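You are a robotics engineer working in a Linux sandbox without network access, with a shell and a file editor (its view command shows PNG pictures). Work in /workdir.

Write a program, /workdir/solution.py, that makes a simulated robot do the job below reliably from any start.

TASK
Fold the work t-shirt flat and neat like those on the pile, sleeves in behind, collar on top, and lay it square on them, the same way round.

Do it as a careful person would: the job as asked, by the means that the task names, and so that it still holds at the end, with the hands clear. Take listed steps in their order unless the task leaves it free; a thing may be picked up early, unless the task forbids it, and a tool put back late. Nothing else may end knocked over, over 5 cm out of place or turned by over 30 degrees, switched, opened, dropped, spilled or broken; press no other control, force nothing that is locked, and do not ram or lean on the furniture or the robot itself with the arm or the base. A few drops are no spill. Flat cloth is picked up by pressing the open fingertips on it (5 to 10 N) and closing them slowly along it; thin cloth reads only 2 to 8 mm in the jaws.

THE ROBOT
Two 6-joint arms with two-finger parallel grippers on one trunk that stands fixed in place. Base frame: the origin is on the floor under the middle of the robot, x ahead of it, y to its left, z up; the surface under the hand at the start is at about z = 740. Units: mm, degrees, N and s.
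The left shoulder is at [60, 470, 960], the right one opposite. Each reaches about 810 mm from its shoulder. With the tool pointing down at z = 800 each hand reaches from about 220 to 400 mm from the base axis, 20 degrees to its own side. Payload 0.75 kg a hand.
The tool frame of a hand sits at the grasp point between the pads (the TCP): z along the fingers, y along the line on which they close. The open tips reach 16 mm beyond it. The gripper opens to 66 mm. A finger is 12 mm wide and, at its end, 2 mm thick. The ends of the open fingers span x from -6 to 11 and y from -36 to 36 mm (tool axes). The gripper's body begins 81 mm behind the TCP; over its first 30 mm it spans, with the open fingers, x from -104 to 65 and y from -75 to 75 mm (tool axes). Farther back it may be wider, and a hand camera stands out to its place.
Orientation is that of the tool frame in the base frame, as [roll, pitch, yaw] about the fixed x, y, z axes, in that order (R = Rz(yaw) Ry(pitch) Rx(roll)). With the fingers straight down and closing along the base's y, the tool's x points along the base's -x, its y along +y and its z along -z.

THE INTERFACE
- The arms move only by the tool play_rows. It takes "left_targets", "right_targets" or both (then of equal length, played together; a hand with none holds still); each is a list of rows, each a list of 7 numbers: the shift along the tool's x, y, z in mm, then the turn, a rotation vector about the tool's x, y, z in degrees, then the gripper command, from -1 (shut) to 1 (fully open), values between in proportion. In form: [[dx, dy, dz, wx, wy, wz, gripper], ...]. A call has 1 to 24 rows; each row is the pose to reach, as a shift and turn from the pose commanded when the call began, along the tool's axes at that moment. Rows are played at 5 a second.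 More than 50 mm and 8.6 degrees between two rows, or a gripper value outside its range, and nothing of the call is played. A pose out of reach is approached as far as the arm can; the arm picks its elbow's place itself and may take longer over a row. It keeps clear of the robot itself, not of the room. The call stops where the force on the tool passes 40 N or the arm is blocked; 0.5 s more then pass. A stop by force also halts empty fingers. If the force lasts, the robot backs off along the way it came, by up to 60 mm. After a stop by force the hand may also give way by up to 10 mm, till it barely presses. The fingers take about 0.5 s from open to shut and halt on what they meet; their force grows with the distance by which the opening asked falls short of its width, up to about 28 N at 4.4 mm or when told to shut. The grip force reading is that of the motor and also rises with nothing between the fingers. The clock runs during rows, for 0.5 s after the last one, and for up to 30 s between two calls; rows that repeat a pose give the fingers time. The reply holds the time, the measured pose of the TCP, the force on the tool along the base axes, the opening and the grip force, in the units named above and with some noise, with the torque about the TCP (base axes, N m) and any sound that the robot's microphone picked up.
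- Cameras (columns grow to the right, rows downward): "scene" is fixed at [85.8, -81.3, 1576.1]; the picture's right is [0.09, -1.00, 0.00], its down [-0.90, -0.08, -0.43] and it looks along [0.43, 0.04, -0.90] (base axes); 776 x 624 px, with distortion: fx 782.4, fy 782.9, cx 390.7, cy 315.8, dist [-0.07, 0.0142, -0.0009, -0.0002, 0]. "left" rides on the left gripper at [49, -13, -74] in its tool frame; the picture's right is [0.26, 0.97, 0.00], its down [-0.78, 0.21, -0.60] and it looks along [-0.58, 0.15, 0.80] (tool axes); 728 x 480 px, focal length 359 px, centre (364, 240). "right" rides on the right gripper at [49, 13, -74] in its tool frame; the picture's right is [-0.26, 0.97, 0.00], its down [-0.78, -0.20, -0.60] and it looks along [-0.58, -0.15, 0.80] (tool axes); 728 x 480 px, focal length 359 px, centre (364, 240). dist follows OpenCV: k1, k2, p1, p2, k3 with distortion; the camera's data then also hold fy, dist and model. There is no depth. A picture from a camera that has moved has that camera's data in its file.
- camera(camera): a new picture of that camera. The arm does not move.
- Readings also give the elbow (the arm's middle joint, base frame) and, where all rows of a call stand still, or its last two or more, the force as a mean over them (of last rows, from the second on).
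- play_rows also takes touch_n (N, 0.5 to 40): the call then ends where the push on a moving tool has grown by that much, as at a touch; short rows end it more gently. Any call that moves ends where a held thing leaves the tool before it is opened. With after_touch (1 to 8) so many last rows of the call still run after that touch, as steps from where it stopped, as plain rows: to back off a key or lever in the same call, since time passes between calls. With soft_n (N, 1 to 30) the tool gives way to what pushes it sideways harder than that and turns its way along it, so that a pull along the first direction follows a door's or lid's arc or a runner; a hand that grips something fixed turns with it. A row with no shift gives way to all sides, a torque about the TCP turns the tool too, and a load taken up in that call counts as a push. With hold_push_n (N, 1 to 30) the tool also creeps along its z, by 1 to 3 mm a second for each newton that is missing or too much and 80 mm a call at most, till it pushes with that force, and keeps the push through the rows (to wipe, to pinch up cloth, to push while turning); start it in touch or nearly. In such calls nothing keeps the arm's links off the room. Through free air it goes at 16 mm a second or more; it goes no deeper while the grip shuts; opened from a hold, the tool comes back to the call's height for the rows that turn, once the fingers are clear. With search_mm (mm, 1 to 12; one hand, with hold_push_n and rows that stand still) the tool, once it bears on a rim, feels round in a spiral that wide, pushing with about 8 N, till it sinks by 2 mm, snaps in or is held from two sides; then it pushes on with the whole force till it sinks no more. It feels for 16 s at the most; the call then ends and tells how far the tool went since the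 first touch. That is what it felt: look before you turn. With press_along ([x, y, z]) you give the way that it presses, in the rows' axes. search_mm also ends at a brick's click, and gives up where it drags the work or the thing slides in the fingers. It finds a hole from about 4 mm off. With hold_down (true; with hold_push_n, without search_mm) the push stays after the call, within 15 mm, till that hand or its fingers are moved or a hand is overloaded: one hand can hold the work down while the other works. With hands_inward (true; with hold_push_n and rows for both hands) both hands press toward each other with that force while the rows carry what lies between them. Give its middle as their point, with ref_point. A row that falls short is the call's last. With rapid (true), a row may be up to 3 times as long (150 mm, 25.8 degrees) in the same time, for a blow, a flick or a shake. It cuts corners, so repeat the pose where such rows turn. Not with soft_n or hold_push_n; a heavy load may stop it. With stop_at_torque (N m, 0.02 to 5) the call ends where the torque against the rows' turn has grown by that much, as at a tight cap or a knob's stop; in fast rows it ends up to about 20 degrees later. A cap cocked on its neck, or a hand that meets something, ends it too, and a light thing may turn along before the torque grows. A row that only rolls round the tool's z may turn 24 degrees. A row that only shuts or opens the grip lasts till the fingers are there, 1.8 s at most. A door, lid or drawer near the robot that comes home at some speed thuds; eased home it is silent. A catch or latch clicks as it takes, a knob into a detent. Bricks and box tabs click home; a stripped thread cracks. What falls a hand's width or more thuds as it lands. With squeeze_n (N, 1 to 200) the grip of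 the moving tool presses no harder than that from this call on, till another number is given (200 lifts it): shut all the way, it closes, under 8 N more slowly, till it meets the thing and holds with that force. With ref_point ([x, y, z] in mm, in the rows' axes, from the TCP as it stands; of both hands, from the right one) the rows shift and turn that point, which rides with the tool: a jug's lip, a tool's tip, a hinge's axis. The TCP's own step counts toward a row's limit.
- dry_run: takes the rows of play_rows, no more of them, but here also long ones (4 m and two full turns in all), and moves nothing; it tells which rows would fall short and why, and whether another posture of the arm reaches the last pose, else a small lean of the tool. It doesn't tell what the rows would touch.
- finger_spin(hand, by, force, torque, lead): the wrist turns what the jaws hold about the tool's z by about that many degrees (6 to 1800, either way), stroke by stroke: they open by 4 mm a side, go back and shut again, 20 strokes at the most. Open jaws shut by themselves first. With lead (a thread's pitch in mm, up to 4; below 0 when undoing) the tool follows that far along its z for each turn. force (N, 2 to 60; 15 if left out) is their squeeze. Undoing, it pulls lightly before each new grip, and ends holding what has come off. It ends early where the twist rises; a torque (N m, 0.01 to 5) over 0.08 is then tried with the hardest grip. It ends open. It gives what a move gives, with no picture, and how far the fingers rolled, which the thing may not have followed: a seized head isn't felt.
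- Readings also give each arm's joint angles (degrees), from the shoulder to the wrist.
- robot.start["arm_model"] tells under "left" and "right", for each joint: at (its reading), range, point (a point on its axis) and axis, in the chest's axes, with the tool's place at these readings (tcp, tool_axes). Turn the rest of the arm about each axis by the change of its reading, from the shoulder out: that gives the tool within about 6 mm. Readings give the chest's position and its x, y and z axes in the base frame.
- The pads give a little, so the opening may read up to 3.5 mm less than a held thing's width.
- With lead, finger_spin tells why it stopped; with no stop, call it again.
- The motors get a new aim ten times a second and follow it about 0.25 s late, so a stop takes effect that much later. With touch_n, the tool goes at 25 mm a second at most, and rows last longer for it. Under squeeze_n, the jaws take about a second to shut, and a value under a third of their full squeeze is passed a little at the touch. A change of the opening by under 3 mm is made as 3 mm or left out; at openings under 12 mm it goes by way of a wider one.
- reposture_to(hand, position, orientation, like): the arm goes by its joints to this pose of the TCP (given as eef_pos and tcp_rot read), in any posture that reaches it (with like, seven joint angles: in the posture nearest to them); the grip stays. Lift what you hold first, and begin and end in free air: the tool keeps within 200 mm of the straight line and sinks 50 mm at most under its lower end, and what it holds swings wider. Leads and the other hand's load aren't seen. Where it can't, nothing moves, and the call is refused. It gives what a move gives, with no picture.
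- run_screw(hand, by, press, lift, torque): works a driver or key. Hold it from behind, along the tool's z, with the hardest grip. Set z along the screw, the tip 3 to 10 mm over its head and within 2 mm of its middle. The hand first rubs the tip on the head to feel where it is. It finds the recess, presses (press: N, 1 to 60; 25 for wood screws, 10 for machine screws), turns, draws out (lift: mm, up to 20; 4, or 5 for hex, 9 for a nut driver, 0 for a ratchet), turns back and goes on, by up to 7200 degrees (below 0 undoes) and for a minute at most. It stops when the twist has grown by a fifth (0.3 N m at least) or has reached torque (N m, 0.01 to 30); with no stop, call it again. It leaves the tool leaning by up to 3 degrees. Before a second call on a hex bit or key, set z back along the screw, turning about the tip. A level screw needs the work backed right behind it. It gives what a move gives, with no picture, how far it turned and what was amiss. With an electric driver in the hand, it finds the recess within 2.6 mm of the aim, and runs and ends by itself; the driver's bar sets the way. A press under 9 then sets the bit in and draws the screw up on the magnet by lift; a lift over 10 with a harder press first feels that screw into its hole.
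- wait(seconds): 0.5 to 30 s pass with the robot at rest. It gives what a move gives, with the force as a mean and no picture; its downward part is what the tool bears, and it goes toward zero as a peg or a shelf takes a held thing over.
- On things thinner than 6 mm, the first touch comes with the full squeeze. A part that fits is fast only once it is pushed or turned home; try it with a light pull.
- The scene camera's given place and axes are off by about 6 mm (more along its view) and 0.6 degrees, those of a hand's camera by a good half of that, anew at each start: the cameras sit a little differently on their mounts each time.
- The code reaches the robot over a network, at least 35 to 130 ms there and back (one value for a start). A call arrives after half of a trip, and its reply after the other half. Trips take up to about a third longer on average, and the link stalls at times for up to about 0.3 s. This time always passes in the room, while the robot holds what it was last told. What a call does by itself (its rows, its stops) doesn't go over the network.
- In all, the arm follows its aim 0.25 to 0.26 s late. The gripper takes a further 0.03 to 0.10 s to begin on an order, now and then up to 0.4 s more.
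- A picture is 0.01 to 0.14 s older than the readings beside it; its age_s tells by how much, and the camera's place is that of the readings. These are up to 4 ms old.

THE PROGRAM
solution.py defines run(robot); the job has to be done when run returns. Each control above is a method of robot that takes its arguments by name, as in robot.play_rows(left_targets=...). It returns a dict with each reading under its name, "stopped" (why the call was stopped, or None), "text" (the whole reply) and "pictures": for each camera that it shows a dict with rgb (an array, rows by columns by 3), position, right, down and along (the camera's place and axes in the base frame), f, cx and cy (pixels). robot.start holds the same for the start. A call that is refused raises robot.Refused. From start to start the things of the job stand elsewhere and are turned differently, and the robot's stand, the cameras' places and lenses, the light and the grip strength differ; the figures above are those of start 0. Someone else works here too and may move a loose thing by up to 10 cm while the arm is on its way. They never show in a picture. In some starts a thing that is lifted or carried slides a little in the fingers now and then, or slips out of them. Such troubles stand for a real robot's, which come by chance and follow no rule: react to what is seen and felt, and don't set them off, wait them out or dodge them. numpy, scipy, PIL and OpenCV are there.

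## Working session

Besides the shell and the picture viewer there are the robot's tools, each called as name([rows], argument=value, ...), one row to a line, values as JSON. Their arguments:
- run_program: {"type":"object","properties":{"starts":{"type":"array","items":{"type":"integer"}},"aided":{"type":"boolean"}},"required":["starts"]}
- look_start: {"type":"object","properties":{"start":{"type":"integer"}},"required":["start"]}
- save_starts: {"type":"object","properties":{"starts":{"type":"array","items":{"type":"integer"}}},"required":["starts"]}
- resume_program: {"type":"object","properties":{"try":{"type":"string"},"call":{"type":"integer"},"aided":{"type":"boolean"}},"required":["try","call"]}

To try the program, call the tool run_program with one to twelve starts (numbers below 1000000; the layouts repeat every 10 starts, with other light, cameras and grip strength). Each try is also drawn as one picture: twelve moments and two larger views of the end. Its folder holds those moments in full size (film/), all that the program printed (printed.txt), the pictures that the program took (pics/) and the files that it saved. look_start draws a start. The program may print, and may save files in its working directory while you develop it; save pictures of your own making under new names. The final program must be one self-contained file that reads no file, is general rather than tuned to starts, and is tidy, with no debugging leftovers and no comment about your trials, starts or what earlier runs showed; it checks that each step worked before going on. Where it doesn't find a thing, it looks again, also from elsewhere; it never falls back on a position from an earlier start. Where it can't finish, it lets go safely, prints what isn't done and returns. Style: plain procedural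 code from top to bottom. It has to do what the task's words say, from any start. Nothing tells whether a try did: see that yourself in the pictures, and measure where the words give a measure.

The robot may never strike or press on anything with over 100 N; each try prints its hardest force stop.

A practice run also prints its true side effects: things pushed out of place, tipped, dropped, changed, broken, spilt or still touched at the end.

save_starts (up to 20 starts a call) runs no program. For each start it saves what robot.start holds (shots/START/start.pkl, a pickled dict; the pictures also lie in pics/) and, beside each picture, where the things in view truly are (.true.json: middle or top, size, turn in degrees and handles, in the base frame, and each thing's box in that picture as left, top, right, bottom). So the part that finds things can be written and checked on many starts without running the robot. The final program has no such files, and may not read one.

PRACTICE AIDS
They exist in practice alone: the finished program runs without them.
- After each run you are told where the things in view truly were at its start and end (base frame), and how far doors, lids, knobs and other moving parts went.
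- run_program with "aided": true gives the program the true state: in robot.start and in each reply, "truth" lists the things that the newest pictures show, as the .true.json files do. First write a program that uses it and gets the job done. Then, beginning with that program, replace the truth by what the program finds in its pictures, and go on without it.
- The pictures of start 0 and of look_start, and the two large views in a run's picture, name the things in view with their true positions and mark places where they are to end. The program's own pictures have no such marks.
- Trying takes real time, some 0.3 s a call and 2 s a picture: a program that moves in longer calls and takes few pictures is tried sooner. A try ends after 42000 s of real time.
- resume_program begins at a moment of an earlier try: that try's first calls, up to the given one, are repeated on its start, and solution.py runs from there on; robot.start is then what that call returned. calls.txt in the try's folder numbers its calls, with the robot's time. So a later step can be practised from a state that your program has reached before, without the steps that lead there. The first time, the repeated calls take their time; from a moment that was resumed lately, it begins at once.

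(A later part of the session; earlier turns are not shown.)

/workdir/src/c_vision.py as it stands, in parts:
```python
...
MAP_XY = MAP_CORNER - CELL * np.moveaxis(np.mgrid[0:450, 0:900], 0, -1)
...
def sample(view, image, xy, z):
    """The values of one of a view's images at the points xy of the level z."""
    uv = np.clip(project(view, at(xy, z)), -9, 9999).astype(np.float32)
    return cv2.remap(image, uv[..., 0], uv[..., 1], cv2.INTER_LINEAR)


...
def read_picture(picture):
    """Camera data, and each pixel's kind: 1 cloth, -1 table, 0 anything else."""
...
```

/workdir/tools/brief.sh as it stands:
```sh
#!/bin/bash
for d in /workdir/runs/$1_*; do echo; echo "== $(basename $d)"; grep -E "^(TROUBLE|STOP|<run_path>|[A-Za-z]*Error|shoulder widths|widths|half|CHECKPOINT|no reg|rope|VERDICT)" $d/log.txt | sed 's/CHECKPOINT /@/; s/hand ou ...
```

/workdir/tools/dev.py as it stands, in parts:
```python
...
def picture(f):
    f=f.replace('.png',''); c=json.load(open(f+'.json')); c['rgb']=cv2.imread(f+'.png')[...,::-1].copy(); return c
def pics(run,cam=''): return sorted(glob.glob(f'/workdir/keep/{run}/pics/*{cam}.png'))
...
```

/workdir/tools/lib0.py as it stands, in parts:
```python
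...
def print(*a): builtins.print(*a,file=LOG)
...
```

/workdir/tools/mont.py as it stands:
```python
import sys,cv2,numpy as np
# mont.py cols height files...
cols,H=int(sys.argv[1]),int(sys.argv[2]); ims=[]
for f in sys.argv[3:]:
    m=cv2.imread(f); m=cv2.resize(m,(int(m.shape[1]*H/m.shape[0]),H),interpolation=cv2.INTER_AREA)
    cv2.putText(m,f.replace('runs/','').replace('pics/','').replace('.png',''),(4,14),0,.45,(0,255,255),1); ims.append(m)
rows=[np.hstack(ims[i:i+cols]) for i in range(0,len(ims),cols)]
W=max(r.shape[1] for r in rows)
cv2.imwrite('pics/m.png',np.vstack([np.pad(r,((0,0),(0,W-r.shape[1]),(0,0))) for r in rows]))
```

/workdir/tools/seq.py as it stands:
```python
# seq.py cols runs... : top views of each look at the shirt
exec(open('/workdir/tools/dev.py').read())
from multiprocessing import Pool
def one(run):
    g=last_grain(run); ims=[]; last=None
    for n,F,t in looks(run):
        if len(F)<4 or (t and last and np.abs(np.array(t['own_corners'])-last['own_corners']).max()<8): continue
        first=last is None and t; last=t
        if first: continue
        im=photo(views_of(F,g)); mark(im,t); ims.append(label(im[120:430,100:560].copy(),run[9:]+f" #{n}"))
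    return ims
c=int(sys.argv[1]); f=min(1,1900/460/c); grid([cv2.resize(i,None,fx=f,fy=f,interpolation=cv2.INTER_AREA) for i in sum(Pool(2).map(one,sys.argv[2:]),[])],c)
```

View /workdir/pics/m.png

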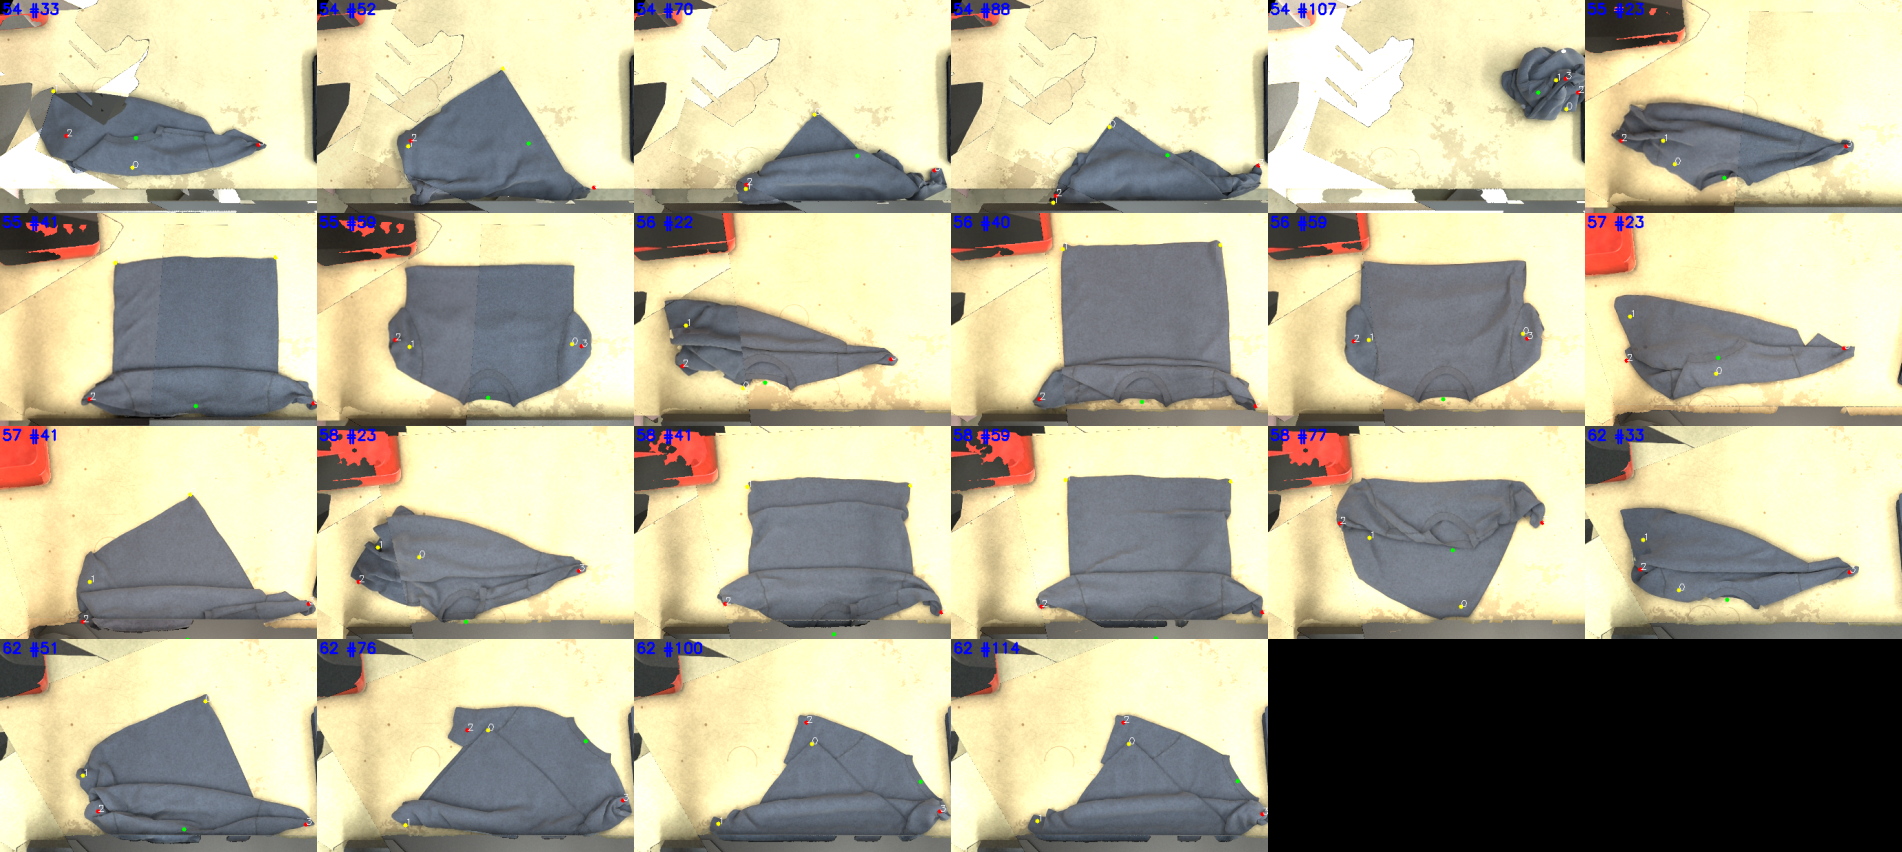

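```bash
cd /workdir && tools/brief.sh 051; echo; grep -l "held thing" runs/0[45]*/log.txt; grep -h "held thing" runs/0[45]*/log.txt | cut -c1-160 | sort | uniq -c; for s in 54 55 56 57 58 62; do echo == $s; grep -A22 "^rope" runs/051_start$s/log.txt | grep -E "^ #.* [lr] \[ *(4[0-9][0-9]|5[0-9][0-9]) +-?[0-9]+ +13[0-9][0-9] " | cut -c1-120; done; python3 tools/seq.py 7 $(ls runs | grep -E "^0(49|50)")
```

```text
== 051_start54
@unspread 37|rope [327. 534. 756.] [336.9 -48.2 756. ] 582.26|@unspread 56|rope [349.3 443.7 756. ] [241.9 -65.3 755.7] 520.2|no registration left|@unspread 74|rope [241.5 371.9 755.8] [ 241.9 -183.6  755.7] 555.53|no registration left|@unspread 92|rope [299.1 321.4 755.8] [ 241.9 -172.2  755.7] 496.94|no registration left|TROUBLE the right hand cannot reach [ 675. -133. 1341.]|STOP stopped in row 11 (left hand): the held thing left the tool; the commanded pose is now the meas|<run_path>.Trouble: the shirt did not fall open|
== 051_start55
@unspread 27|rope [366.2 594.1 756. ] [332.6 -56.5 756. ] 651.45|@spread 45|widths 3.6 3.3|@smooth 63|half [ 204.   201.  -183.1] direction 181.35 length 402.64 skew -4.49 wavy 3.09|<run_path>.Trouble: the cross fold is not where it belongs|
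== 051_start56
@unspread 26|rope [311.7 536.7 756. ] [336.3 -42.4 756. ] 579.59|@spread 44|widths 3.2 3.6|@smooth 63|half [ 213.   189.  -179.2] direction 181.37 length 397.61 skew -0.6 wavy 5.17|
== 051_start57
@unspread 27|rope [353.7 560.1 756. ] [352.9 -58.5 756. ] 618.61|@unspread 45|rope [371.7 427.2 756. ] [ 241.9 -187.4  755.7] 628.14|STOP stopped in row 3 (right hand): the force on the tool passed its limit at 40 N (the readings are|TROUBLE stopped in row 3 (right hand): the force on the tool passed its limit at 40 N (the readings |@unspread 59|rope [370.8 424.1 756. ] [ 241.9 -187.3  755.7] 624.84|STOP None ["right  (row 2: the arm would meet the robot's body; short by 6.0 mm and 0.0 degrees)"]|STOP None ["right  (row 1: the arm would meet the robot's body; short by 13.0 mm and 1.0 degrees)"]|STOP None ["right  (row 1: the arm would meet the robot's body; short by 12.0 mm and 1.0 degrees)"]|STOP None ["right  (row 1: the arm would meet the robot's body; short by 12.0 mm and 0.0 degrees)"]|STOP None ["right  (row 1: the arm would meet the robot's body; short by 12.0 mm and 0.0 degrees)"]|STOP None ["right  (row 1: the arm would meet the robot's body; short by 12.0 mm and 1.0 degrees)"]|TROUBLE a pose was out of reach|@unspread 78|rope [386.  420.9 756. ] [ 241.8 -187.4  755.7] 625.17|STOP None ["right  (row 3: the arm would meet the robot's body; short by 7.0 mm and 0.0 degrees)"]|STOP None ["right  (row 1: the arm would meet the robot's body; short by 7.0 mm and 0.0 degrees)"]|STOP None ["right  (row 1: the arm would meet the robot's body; short by 11.0 mm and 0.0 degrees)"]|STOP None ["right  (row 1: the arm would meet the robot's body; short by 10.0 mm and 0.0 degrees)"]|STOP None ["right  (row 1: the arm would meet the robot's body; short by 10.0 mm and 0.0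 degrees)"]|STOP None ["right  (row 1: the arm would meet the robot's body; short by 10.0 mm and 0.0 degrees)"]|STOP None ["right  (row 1: the arm would meet the robot's body; short by 15.0 mm and 0.0 degrees)"]|TROUBLE a pose was out of reach|<run_path>.Trouble: the shirt did not fall open|
== 051_start58
@unspread 27|rope [332.  578.4 756. ] [349.6 -60.  756. ] 638.61|@unspread 45|rope [267.6 434.7 756. ] [ 241.8 -171.7  755.7] 607.01|STOP stopped in row 5 (left hand): the force on the tool passed its limit at 40 N (the readings are |@spread 63|widths 3.5 3.9|@smooth 81|<run_path>.Trouble: the collar does not lie on top|
== 051_start62
@unspread 37|rope [325.5 544.7 756. ] [341.2 -72.2 756. ] 617.06|@unspread 55|rope [367.1 455.1 756. ] [ 241.9 -175.8  755.7] 643.25|STOP None ["right  (row 3: the arm would meet the robot's body; short by 4.0 mm and 0.0 degrees)"]|STOP None ['right  (row 18: the arm is stretched; short by 19.0 mm and 3.0 degrees)']|@unspread 80|rope [248.9 456.4 755.5] [ 253.3 -172.4  755.7] 628.9|STOP None ["left  (row 3: the arm would meet the robot's body; short by 12.0 mm and 0.0 degrees)"]|STOP None ["left  (row 1: the arm would meet the robot's body; short by 3.0 mm and 0.0 degrees)"]|@unspread 104|rope [244.5 403.4 755.8] [ 249.6 -173.5  755.7] 576.89|no registration left|STOP stopped in row 4 (left hand): the force on the tool passed its limit at 41 N (the readings are |TROUBLE stopped in row 4 (left hand): the force on the tool passed its limit at 41 N (the readings a|<run_path>.Trouble: the shirt did not fall open|
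runs/051_start54/log.txt
      1 STOP stopped in row 11 (left hand): the held thing left the tool; the commanded pose is now the measured one []
== 54
 #48 t77.5 l [ 508  426 1350  -45   51   -5] err [-4 -2  0] F [-1 -1  0] w 4.3 22.9
 #66 t109.4 l [ 508  397 1350  -45   50   -8] err [-4 -4 -4] F [-5  0 -9] w 3.2 6.0
 #84 t141.0 l [ 508  414 1350  -45   51   -6] err [-4 -3 -1] F [-6 -1 -7] w 4.6 23.0
 #102 t172.8 l [ 508  386 1350  -45   50   -9] err [-5 -1 -5] F [-6  0 -9] w 5.1 4.6
== 55
 #37 t57.9 l [ 508  439 1350  -45   51   -4] err [ 2  3 -4] F [-6 -1 -9] w 3.3 27.5
 #37 t57.9 r [ 508 -196 1348   45   53   32] err [-3  2 -2] F [-5 -2 -5] w 3.0 28.0
== 56
 #36 t55.2 l [ 508  426 1350  -45   51   -5] err [-2  3  1] F [ 0 -1  2] w 3.6 28.1
== 57
 #37 t54.8 l [ 508  426 1350  -45   51   -5] err [-2 -3  0] F [ 2 -2  3] w 6.0 12.5
 #37 t54.8 r [ 508 -183 1347   45   53   34] err [-4  0 -1] F [-5 -1 -7] w 3.9 7.5
 #54 t85.2 r [ 400 -420 1330 -160   38    6] err [ 0 -4 -2] F [-3  0 -6] w 66.0 0.1
== 58
 #37 t57.3 l [ 508  433 1350  -45   51   -4] err [-2  3  1] F [ 0 -1  3] w 3.5 33.1
 #37 t57.3 r [ 508 -189 1348   45   53   33] err [-6  0  3] F [0 1 1] w 3.1 32.6
== 62
 #47 t78.4 l [ 508  426 1350  -45   51   -5] err [-1 -2 -3] F [-2 -1 -2] w 4.6 33.4
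 #113 t183.3 r [ 400 -420 1330 -160   38    6] err [-2 -3 -4] F [-4  0 -9] w 66.0 0.1
```

View /workdir/pics/m.png

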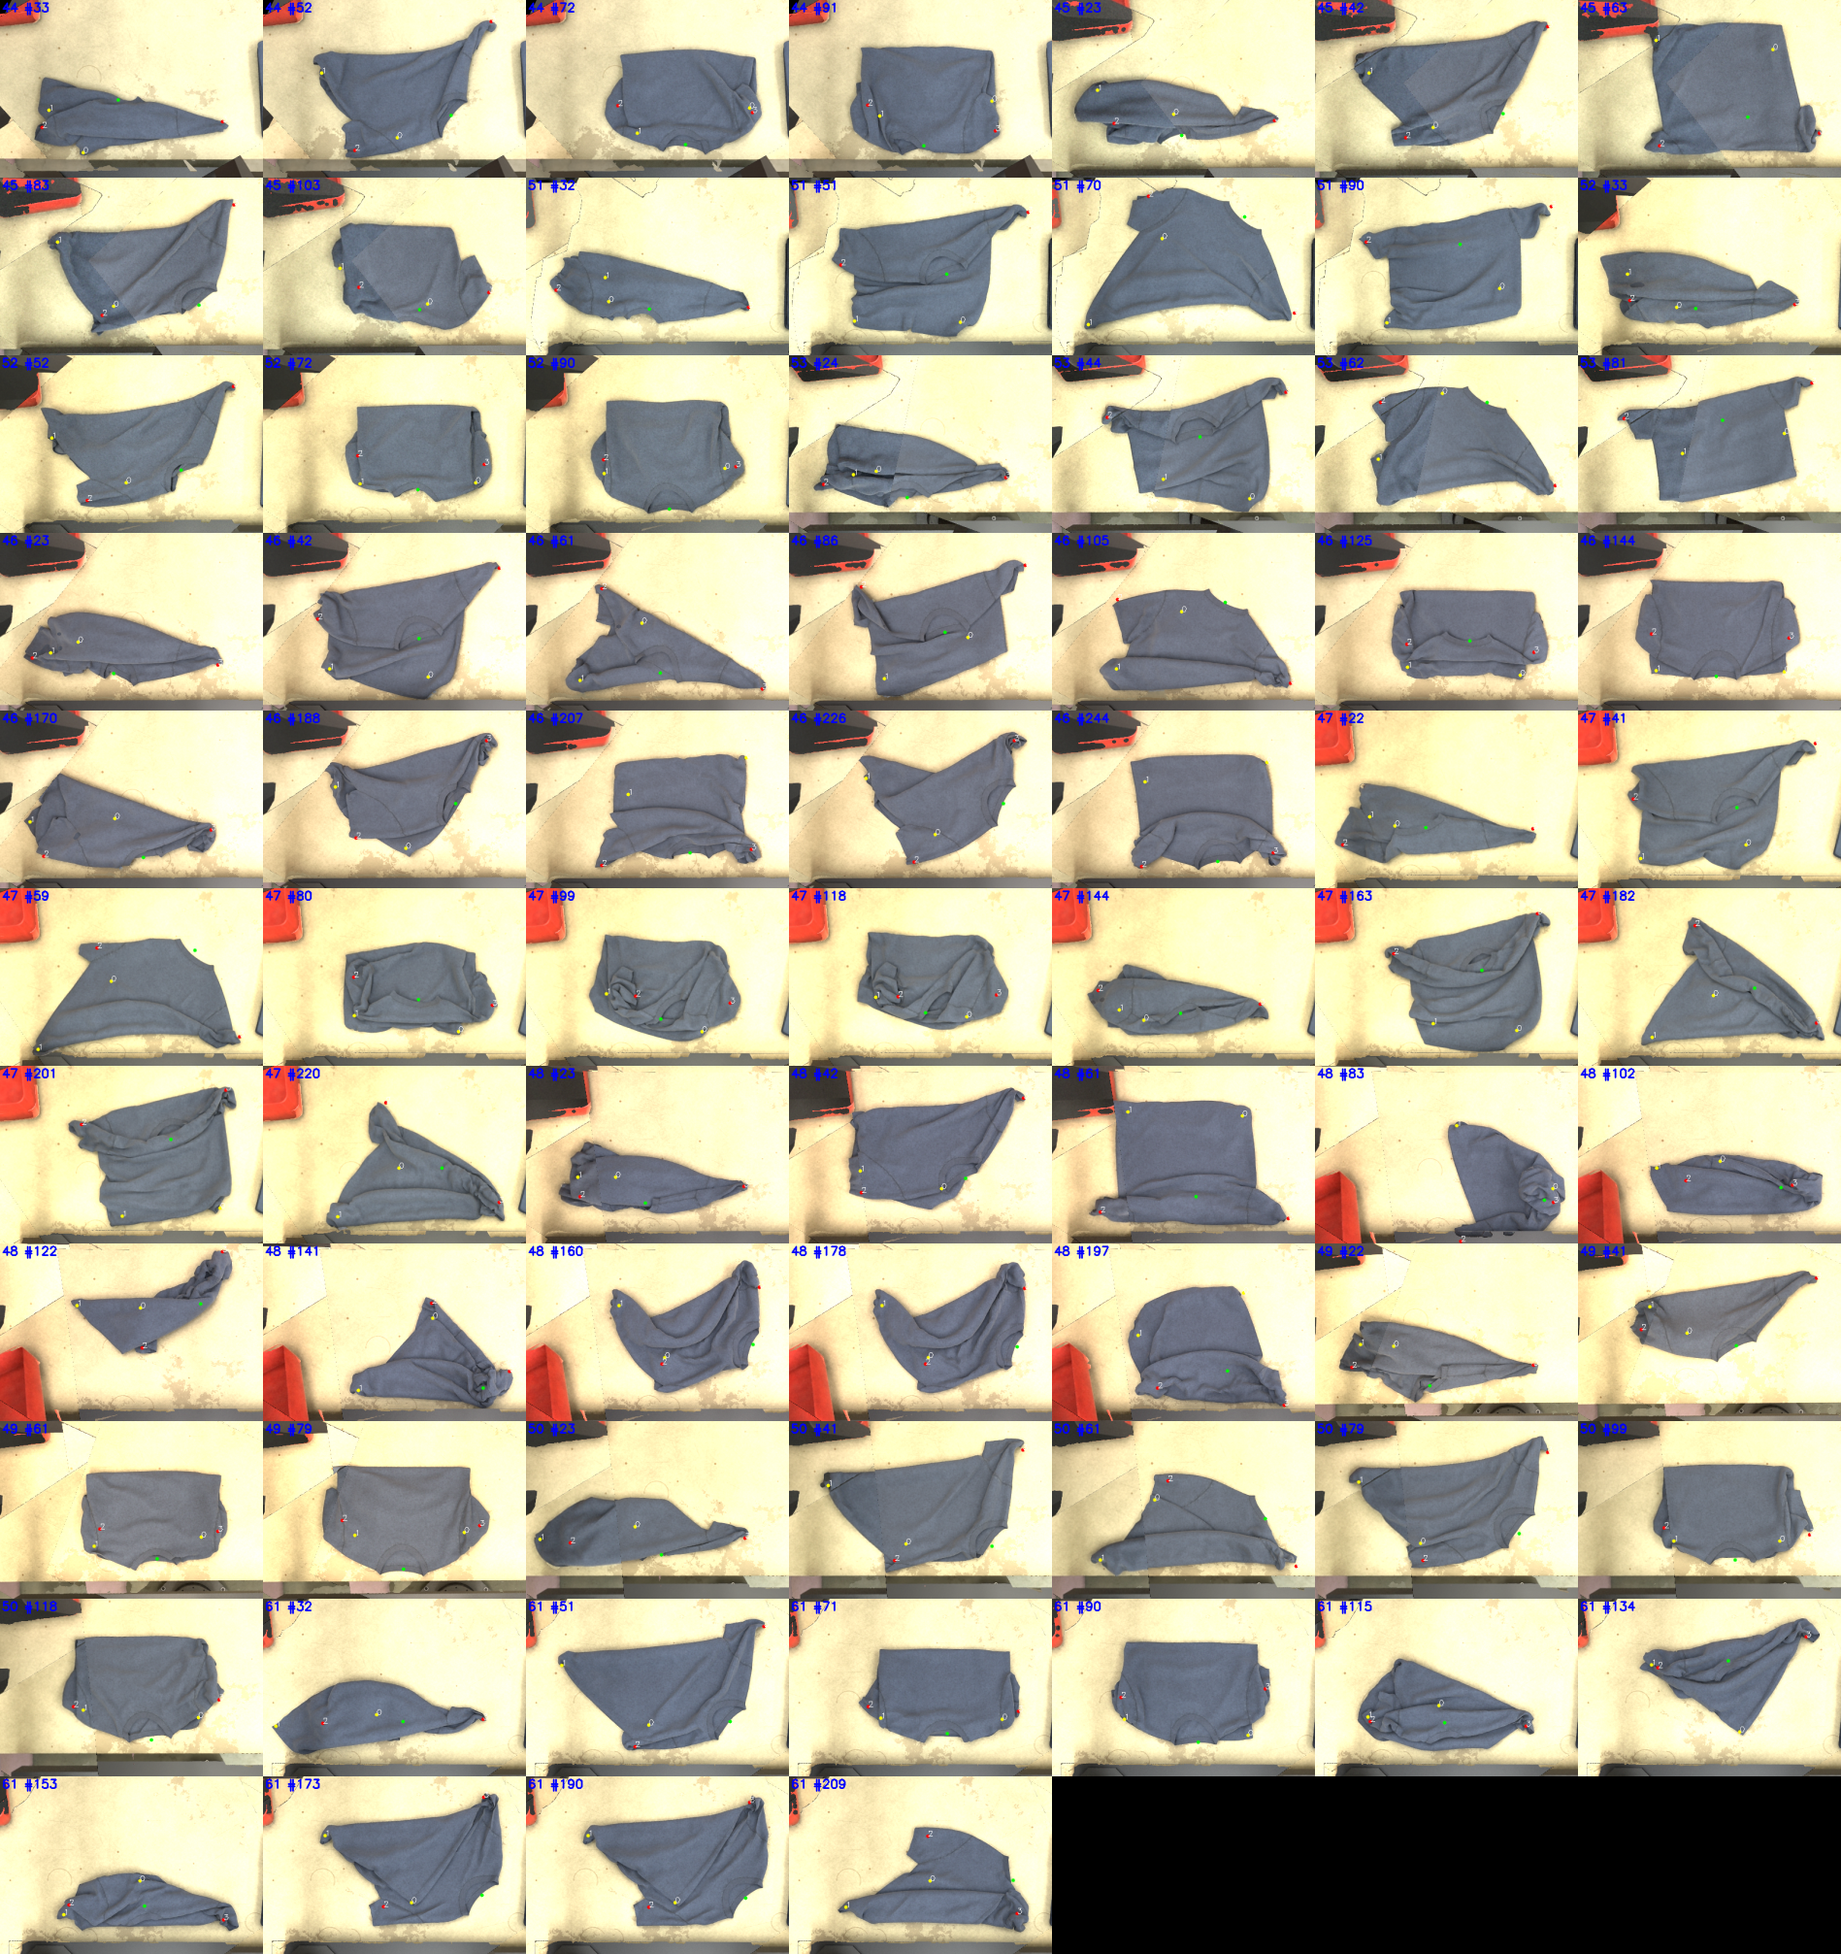

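```bash
cd /workdir && ls runs/051_start56/ runs/051_start56/film runs/051_start58/film; sed -n '/^rope/,/CHECKPOINT spread/p' runs/051_start56/log.txt | cut -c1-260
```

```text
runs/051_start56/:
calls.txt
ck_smooth_63.bin
ck_spread_44.bin
ck_unspread_26.bin
film
film.png
log.txt
pics
printed.txt
solution.py

runs/051_start56/film:
00_0s.png
01_5s.png
02_19s.png
03_30s.png
04_35s.png
05_47s.png
06_55s.png
07_66s.png
08_72s.png
09_86s.png
10_91s.png
11_98s.png

runs/051_start58/film:
00_0s.png
01_6s.png
02_26s.png
03_37s.png
04_44s.png
05_63s.png
06_68s.png
07_89s.png
08_100s.png
09_107s.png
10_129s.png
11_132s.png
rope [311.7 536.7 756. ] [336.3 -42.4 756. ] 579.59
 #27 t42.2 l [312 537 956  -9   0   0] err [ 1 -1  1] F [1 0 3] w 65.9 0.0
 #27 t42.2 r [336 -42 956  79   0   0] err [ 0 -1 -1] F [-4 -7 -2] w 65.9 0.0
 #28 t43.5 l [312 537 906  -9   0   0] err [ 0 -1  1] F [1 0 3] w 65.9 0.1
 #28 t43.5 r [336 -42 906  79   0   0] err [3 3 3] F [2 2 2] w 65.9 0.0
 #29 picture left
reading error left [15.  -3.5 -0. ] [ 0.3  0.5 -0.4]
 #30 picture right
  TRUE pile [ 407. -444.  -11.] [ 403. -433.   -8.]
reading error right [4.7 1.9 0. ] [ 1.9  1.5 -0.8]
 #31 t45.5 l [297 540 791  -8   0   0] err [ 5 -6  2] F [ 1 -1  3] w 65.9 0.2
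 #31 t45.5 r [332 -44 791  80   2  -2] err [6 5 4] F [1 2 0] w 65.9 0.0
 #32 t46.6 l [292 546 754  -8   0   0] err [ 5 -7  4] F [-3 -2 20] w 65.5 0.0
 #32 t46.6 r [326 -49 752  80   2  -2] err [7 3 4] F [1 1 3] w 65.9 0.0
 #33 t47.4 l [292 546 756  -8   0   0] err [ 5 -7  1] F [ 1 -2 11] w 65.5 0.0
 #33 t47.4 r [326 -49 747  80   2  -2] err [5 3 7] F [-1 -2  6] w 65.9 0.1
pinch left miss [ 0.2 -1.4  1.8]
pinch right miss [-0.2 -2.3 -1.3]
 #34 t49.8 l [293 546 756  -8   0   0] err [ 4 -5  1] F [-1  0 11] w 3.6 28.1
 #34 t49.8 r [326 -48 747  80   2  -2] err [-7  6  7] F [-6 -4 13] w 4.3 4.2
 #35 t51.0 l [293 546 801  -8   0   0] err [-4 -8 -7] F [ 0  0 -4] w 3.6 28.4
 #35 t51.0 r [326 -48 792  80   2  -2] err [-3  0 -8] F [ 3  5 -3] w 2.5 32.9
 #36 t55.2 l [ 508  426 1350  -45   51   -5] err [-2  3  1] F [ 0 -1  2] w 3.6 28.1
 #36 t55.2 r [ 508 -182 1347   45   53   34] err [-3  2 -6] F [-6 -2 -7] w 2.5 33.2
 #37 t60.4 l [225 400 826 -45   0   0] err [ 5 -1  2] F [2 0 0] w 3.2 27.8
 #37 t60.4 r [ 225 -150  826   45    0    0] err [ 0 -2  2] F [-2 -5  1] w 2.5 33.3
 #38 t62.2 l [225 400 946 -45   0   0] err [-1 -2 -6] F [-1  0 -4] w 65.9 0.0
 #38 t62.2 r [ 225 -150  946   45    0    0] err [-2 -3 -9] F [-1 -1 -3] w 65.9 0.0
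 #39 t65.7 l [ 380  260 1320  135   33  -22] err [ 0  7 -1] F [-4  3 -8] w 65.9 0.0
 #39 t65.7 r [ 400 -420 1330 -160   38    6] err [ 0 -2 -4] F [-3  0 -7] w 65.9 0.1
 #40 picture scene
  TRUE shirt [[668, -82, 742], [655, 375, 751], [219, 443, 753], [200, -184, 749]] [213, 146, 752] 0.67 788.0 corners [[668, -82], [655, 375], [194, 461], [178, -177]]
 #41 picture left
 #42 picture right
pile [ 398.  -432.5   -9.2] 0.75
 #43 t68.4 l [ 390  470 1290  165   30    0] err [-1  1 -5] F [5 0 6] w 65.9 0.2
 #44 picture left
waist [673.5   0.    1.9] [[-282.0, np.float64(365.4888207087157)], [-282.0, np.float64(-78.7777318326651)]] [np.float64(3.03331125386945), np.float64(1.2979611973683518), np.float64(1.8351943681872882)]
CHECKPOINT spread 44
```

```bash
cd /workdir && python3 tools/mont.py 3 480 runs/051_start56/film/06* runs/051_start56/film/07* runs/051_start58/film/05* runs/051_start58/film/07* runs/051_start55/film/06* runs/051_start55/film/07*
```

```text
(no output)
```

View /workdir/pics/m.png

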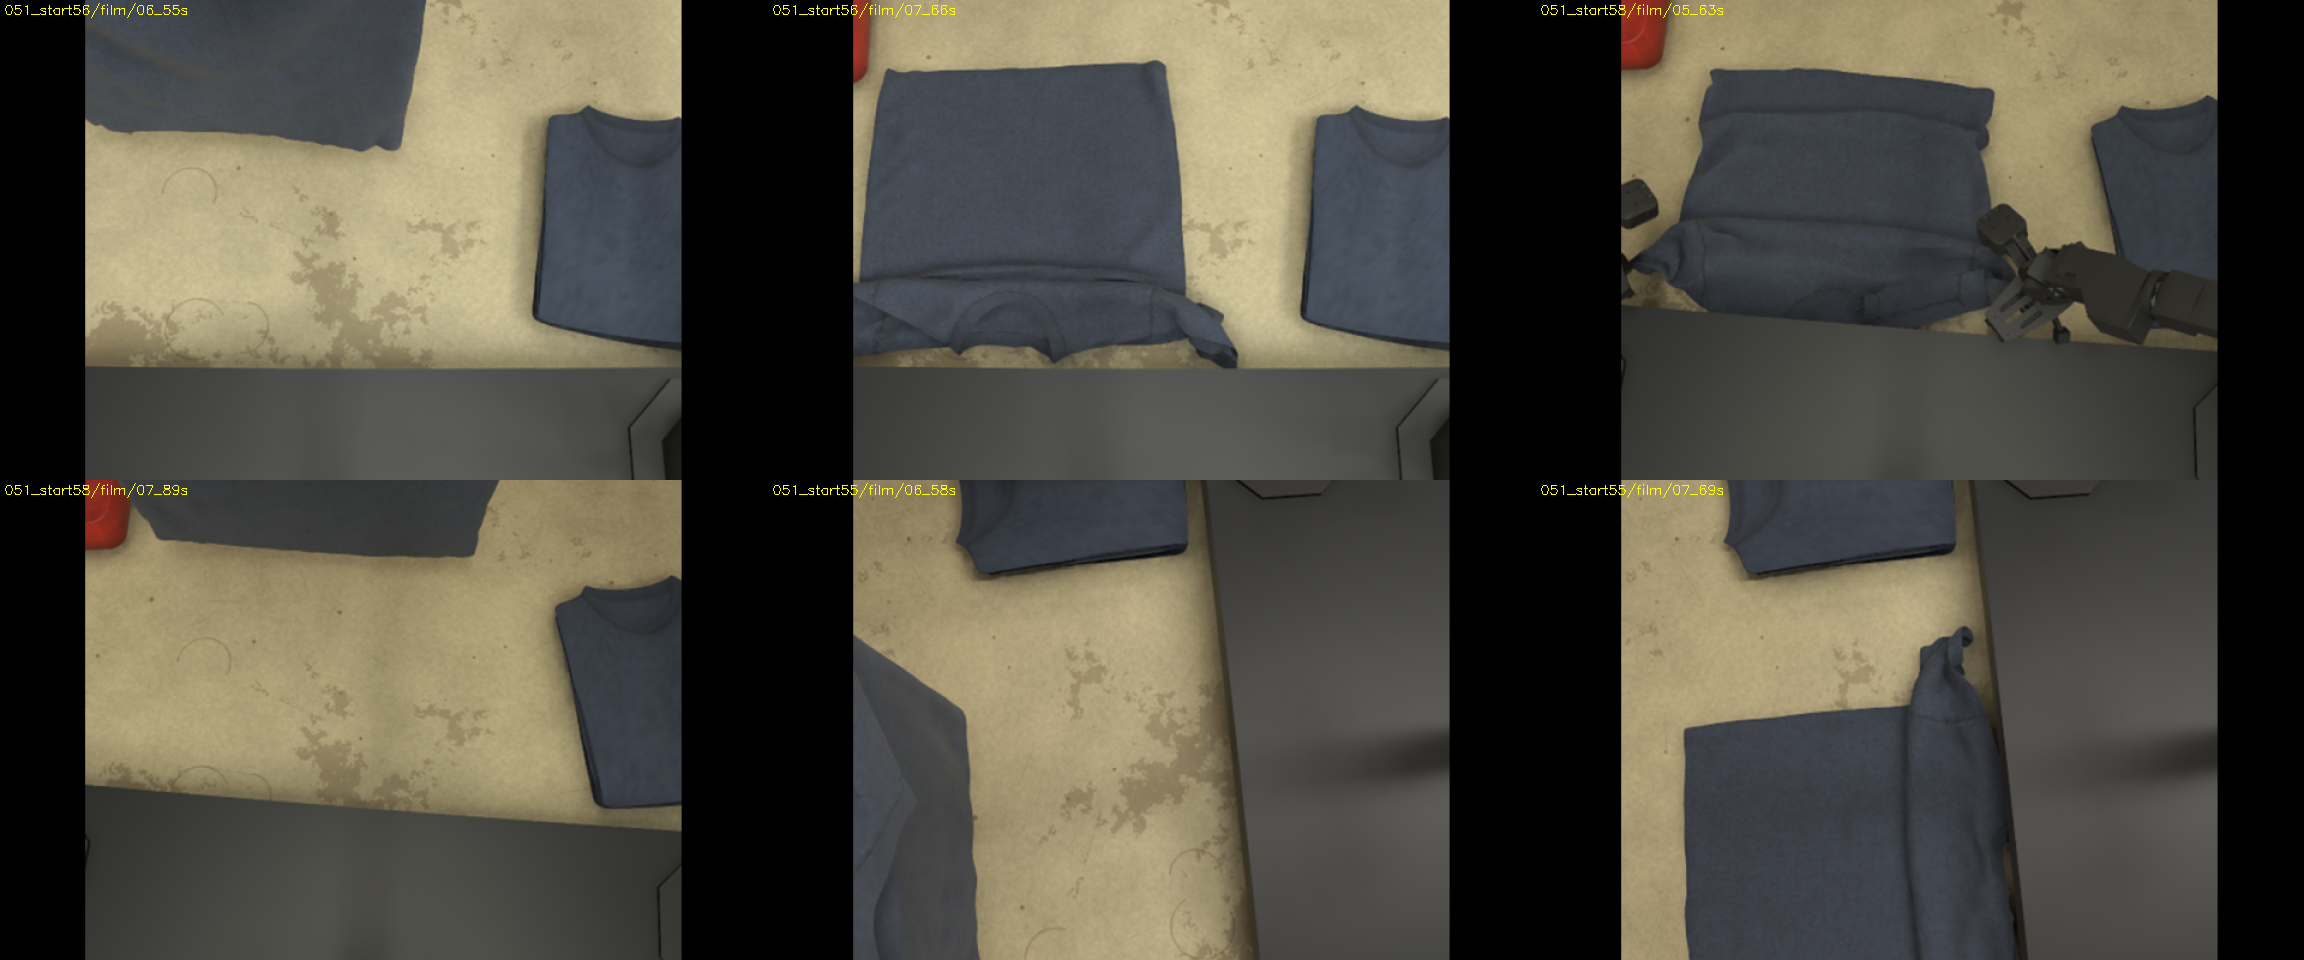

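```bash
cd /workdir && cat > /tmp/a.py <<'E'
exec(open('/workdir/tools/dev.py').read())
for r in sorted(os.listdir('keep')):
    F=pics(r,'scene')
    if not F: continue
    c=picture(F[0]); v=read_picture(c); h,w=c['rgb'].shape[:2]
    ok=sample(v,np.ones((h,w),np.float32),MAP_XY,740)>.9
    col=ok[:,int((900-125)/2)]; xs=MAP_XY[:,0,0][col]; row=ok[int((1000-450)/2)]; ys=MAP_XY[0,:,1][row]
    print(r,np.round(v['position']),np.round(v['axes'][2],2),np.round(v['axes'][0],2),'x',xs.min(),xs.max(),'y',ys.min(),ys.max())
E
python3 /tmp/a.py
```

```text
046_start36 [ 229.  -67. 1632.] [ 0.1 -0.1 -1. ] [-0.7 -0.8  0. ] x 102.0 754.0 y -592.0 360.0
047_start37 [ 135.   37. 1647.] [ 0.2  0.1 -1. ] [ 0.4 -0.9  0. ] x 102.0 924.0 y -386.0 810.0
048_start40 [ 153. -125. 1597.] [ 0.3  0.1 -0.9] [ 0.3 -0.9  0. ] x 102.0 894.0 y -472.0 518.0
048_start41 [ 209. -186. 1872.] [ 0.2  0.1 -1. ] [ 0.3 -0.9  0. ] x 102.0 984.0 y -756.0 606.0
048_start42 [ 117.  260. 1647.] [ 0.3 -0.2 -0.9] [-0.7 -0.8  0. ] x 102.0 1000.0 y -750.0 554.0
048_start43 [ 179.   16. 1595.] [ 0.2 -0.2 -0.9] [-0.7 -0.7  0. ] x 234.0 750.0 y -816.0 326.0
049_start44 [ 130.  -47. 1581.] [ 0.3  0.2 -0.9] [ 0.5 -0.9  0. ] x 102.0 1000.0 y -338.0 756.0
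049_start45 [ 224.   17. 1625.] [ 0.1 -0.2 -1. ] [-0.8 -0.6  0. ] x 132.0 722.0 y -580.0 376.0
049_start51 [  66.  224. 1634.] [ 0.3 -0.  -0.9] [-0. -1.  0.] x 102.0 808.0 y -264.0 712.0
049_start52 [  95. -104. 1565.] [ 0.3  0.3 -0.9] [ 0.7 -0.8  0. ] x 102.0 1000.0 y -326.0 800.0
049_start53 [ 152.  -43. 1596.] [ 0.3 -0.1 -0.9] [-0.3 -0.9  0. ] x 176.0 1000.0 y -676.0 312.0
050_start46 [ 181. -212. 1595.] [ 0.2  0.3 -0.9] [ 0.8 -0.6  0. ] x 102.0 1000.0 y -456.0 572.0
050_start47 [   6.  -20. 1611.] [ 0.4  0.2 -0.9] [ 0.4 -0.9  0. ] x 102.0 982.0 y -330.0 762.0
050_start48 [  92.  -15. 1613.] [ 0.2  0.  -1. ] [ 0. -1.  0.] x 102.0 740.0 y -480.0 462.0
050_start49 [ 265.   55. 1622.] [ 0.1 -0.1 -1. ] [-0.4 -0.9  0. ] x 102.0 846.0 y -536.0 458.0
050_start50 [ 139.  -52. 1597.] [ 0.3 -0.  -0.9] [-0.1 -1.   0. ] x 122.0 924.0 y -532.0 388.0
050_start61 [ 119.   48. 1620.] [ 0.3  0.2 -0.9] [ 0.6 -0.8  0. ] x 102.0 1000.0 y -286.0 900.0
051_start54 [ 215.  194. 1608.] [ 0.3 -0.1 -1. ] [-0.4 -0.9  0. ] x 110.0 972.0 y -454.0 560.0
051_start55 [ 291.   74. 1615.] [-0.  -0.2 -1. ] [-1.   0.1  0. ] x 102.0 728.0 y -492.0 242.0
051_start56 [ 133.  -64. 1605.] [ 0.3 -0.  -1. ] [-0. -1.  0.] x 102.0 804.0 y -524.0 400.0
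051_start57 [ -20.  135. 1617.] [ 0.4  0.  -0.9] [ 0.1 -1.   0. ] x 102.0 926.0 y -312.0 692.0
051_start58 [  71.  -24. 1608.] [ 0.3  0.  -1. ] [ 0.1 -1.   0. ] x 102.0 756.0 y -460.0 490.0
051_start62 [ 101.   -8. 1598.] [ 0.3  0.1 -1. ] [ 0.4 -0.9  0. ] x 102.0 798.0 y -344.0 666.0
```

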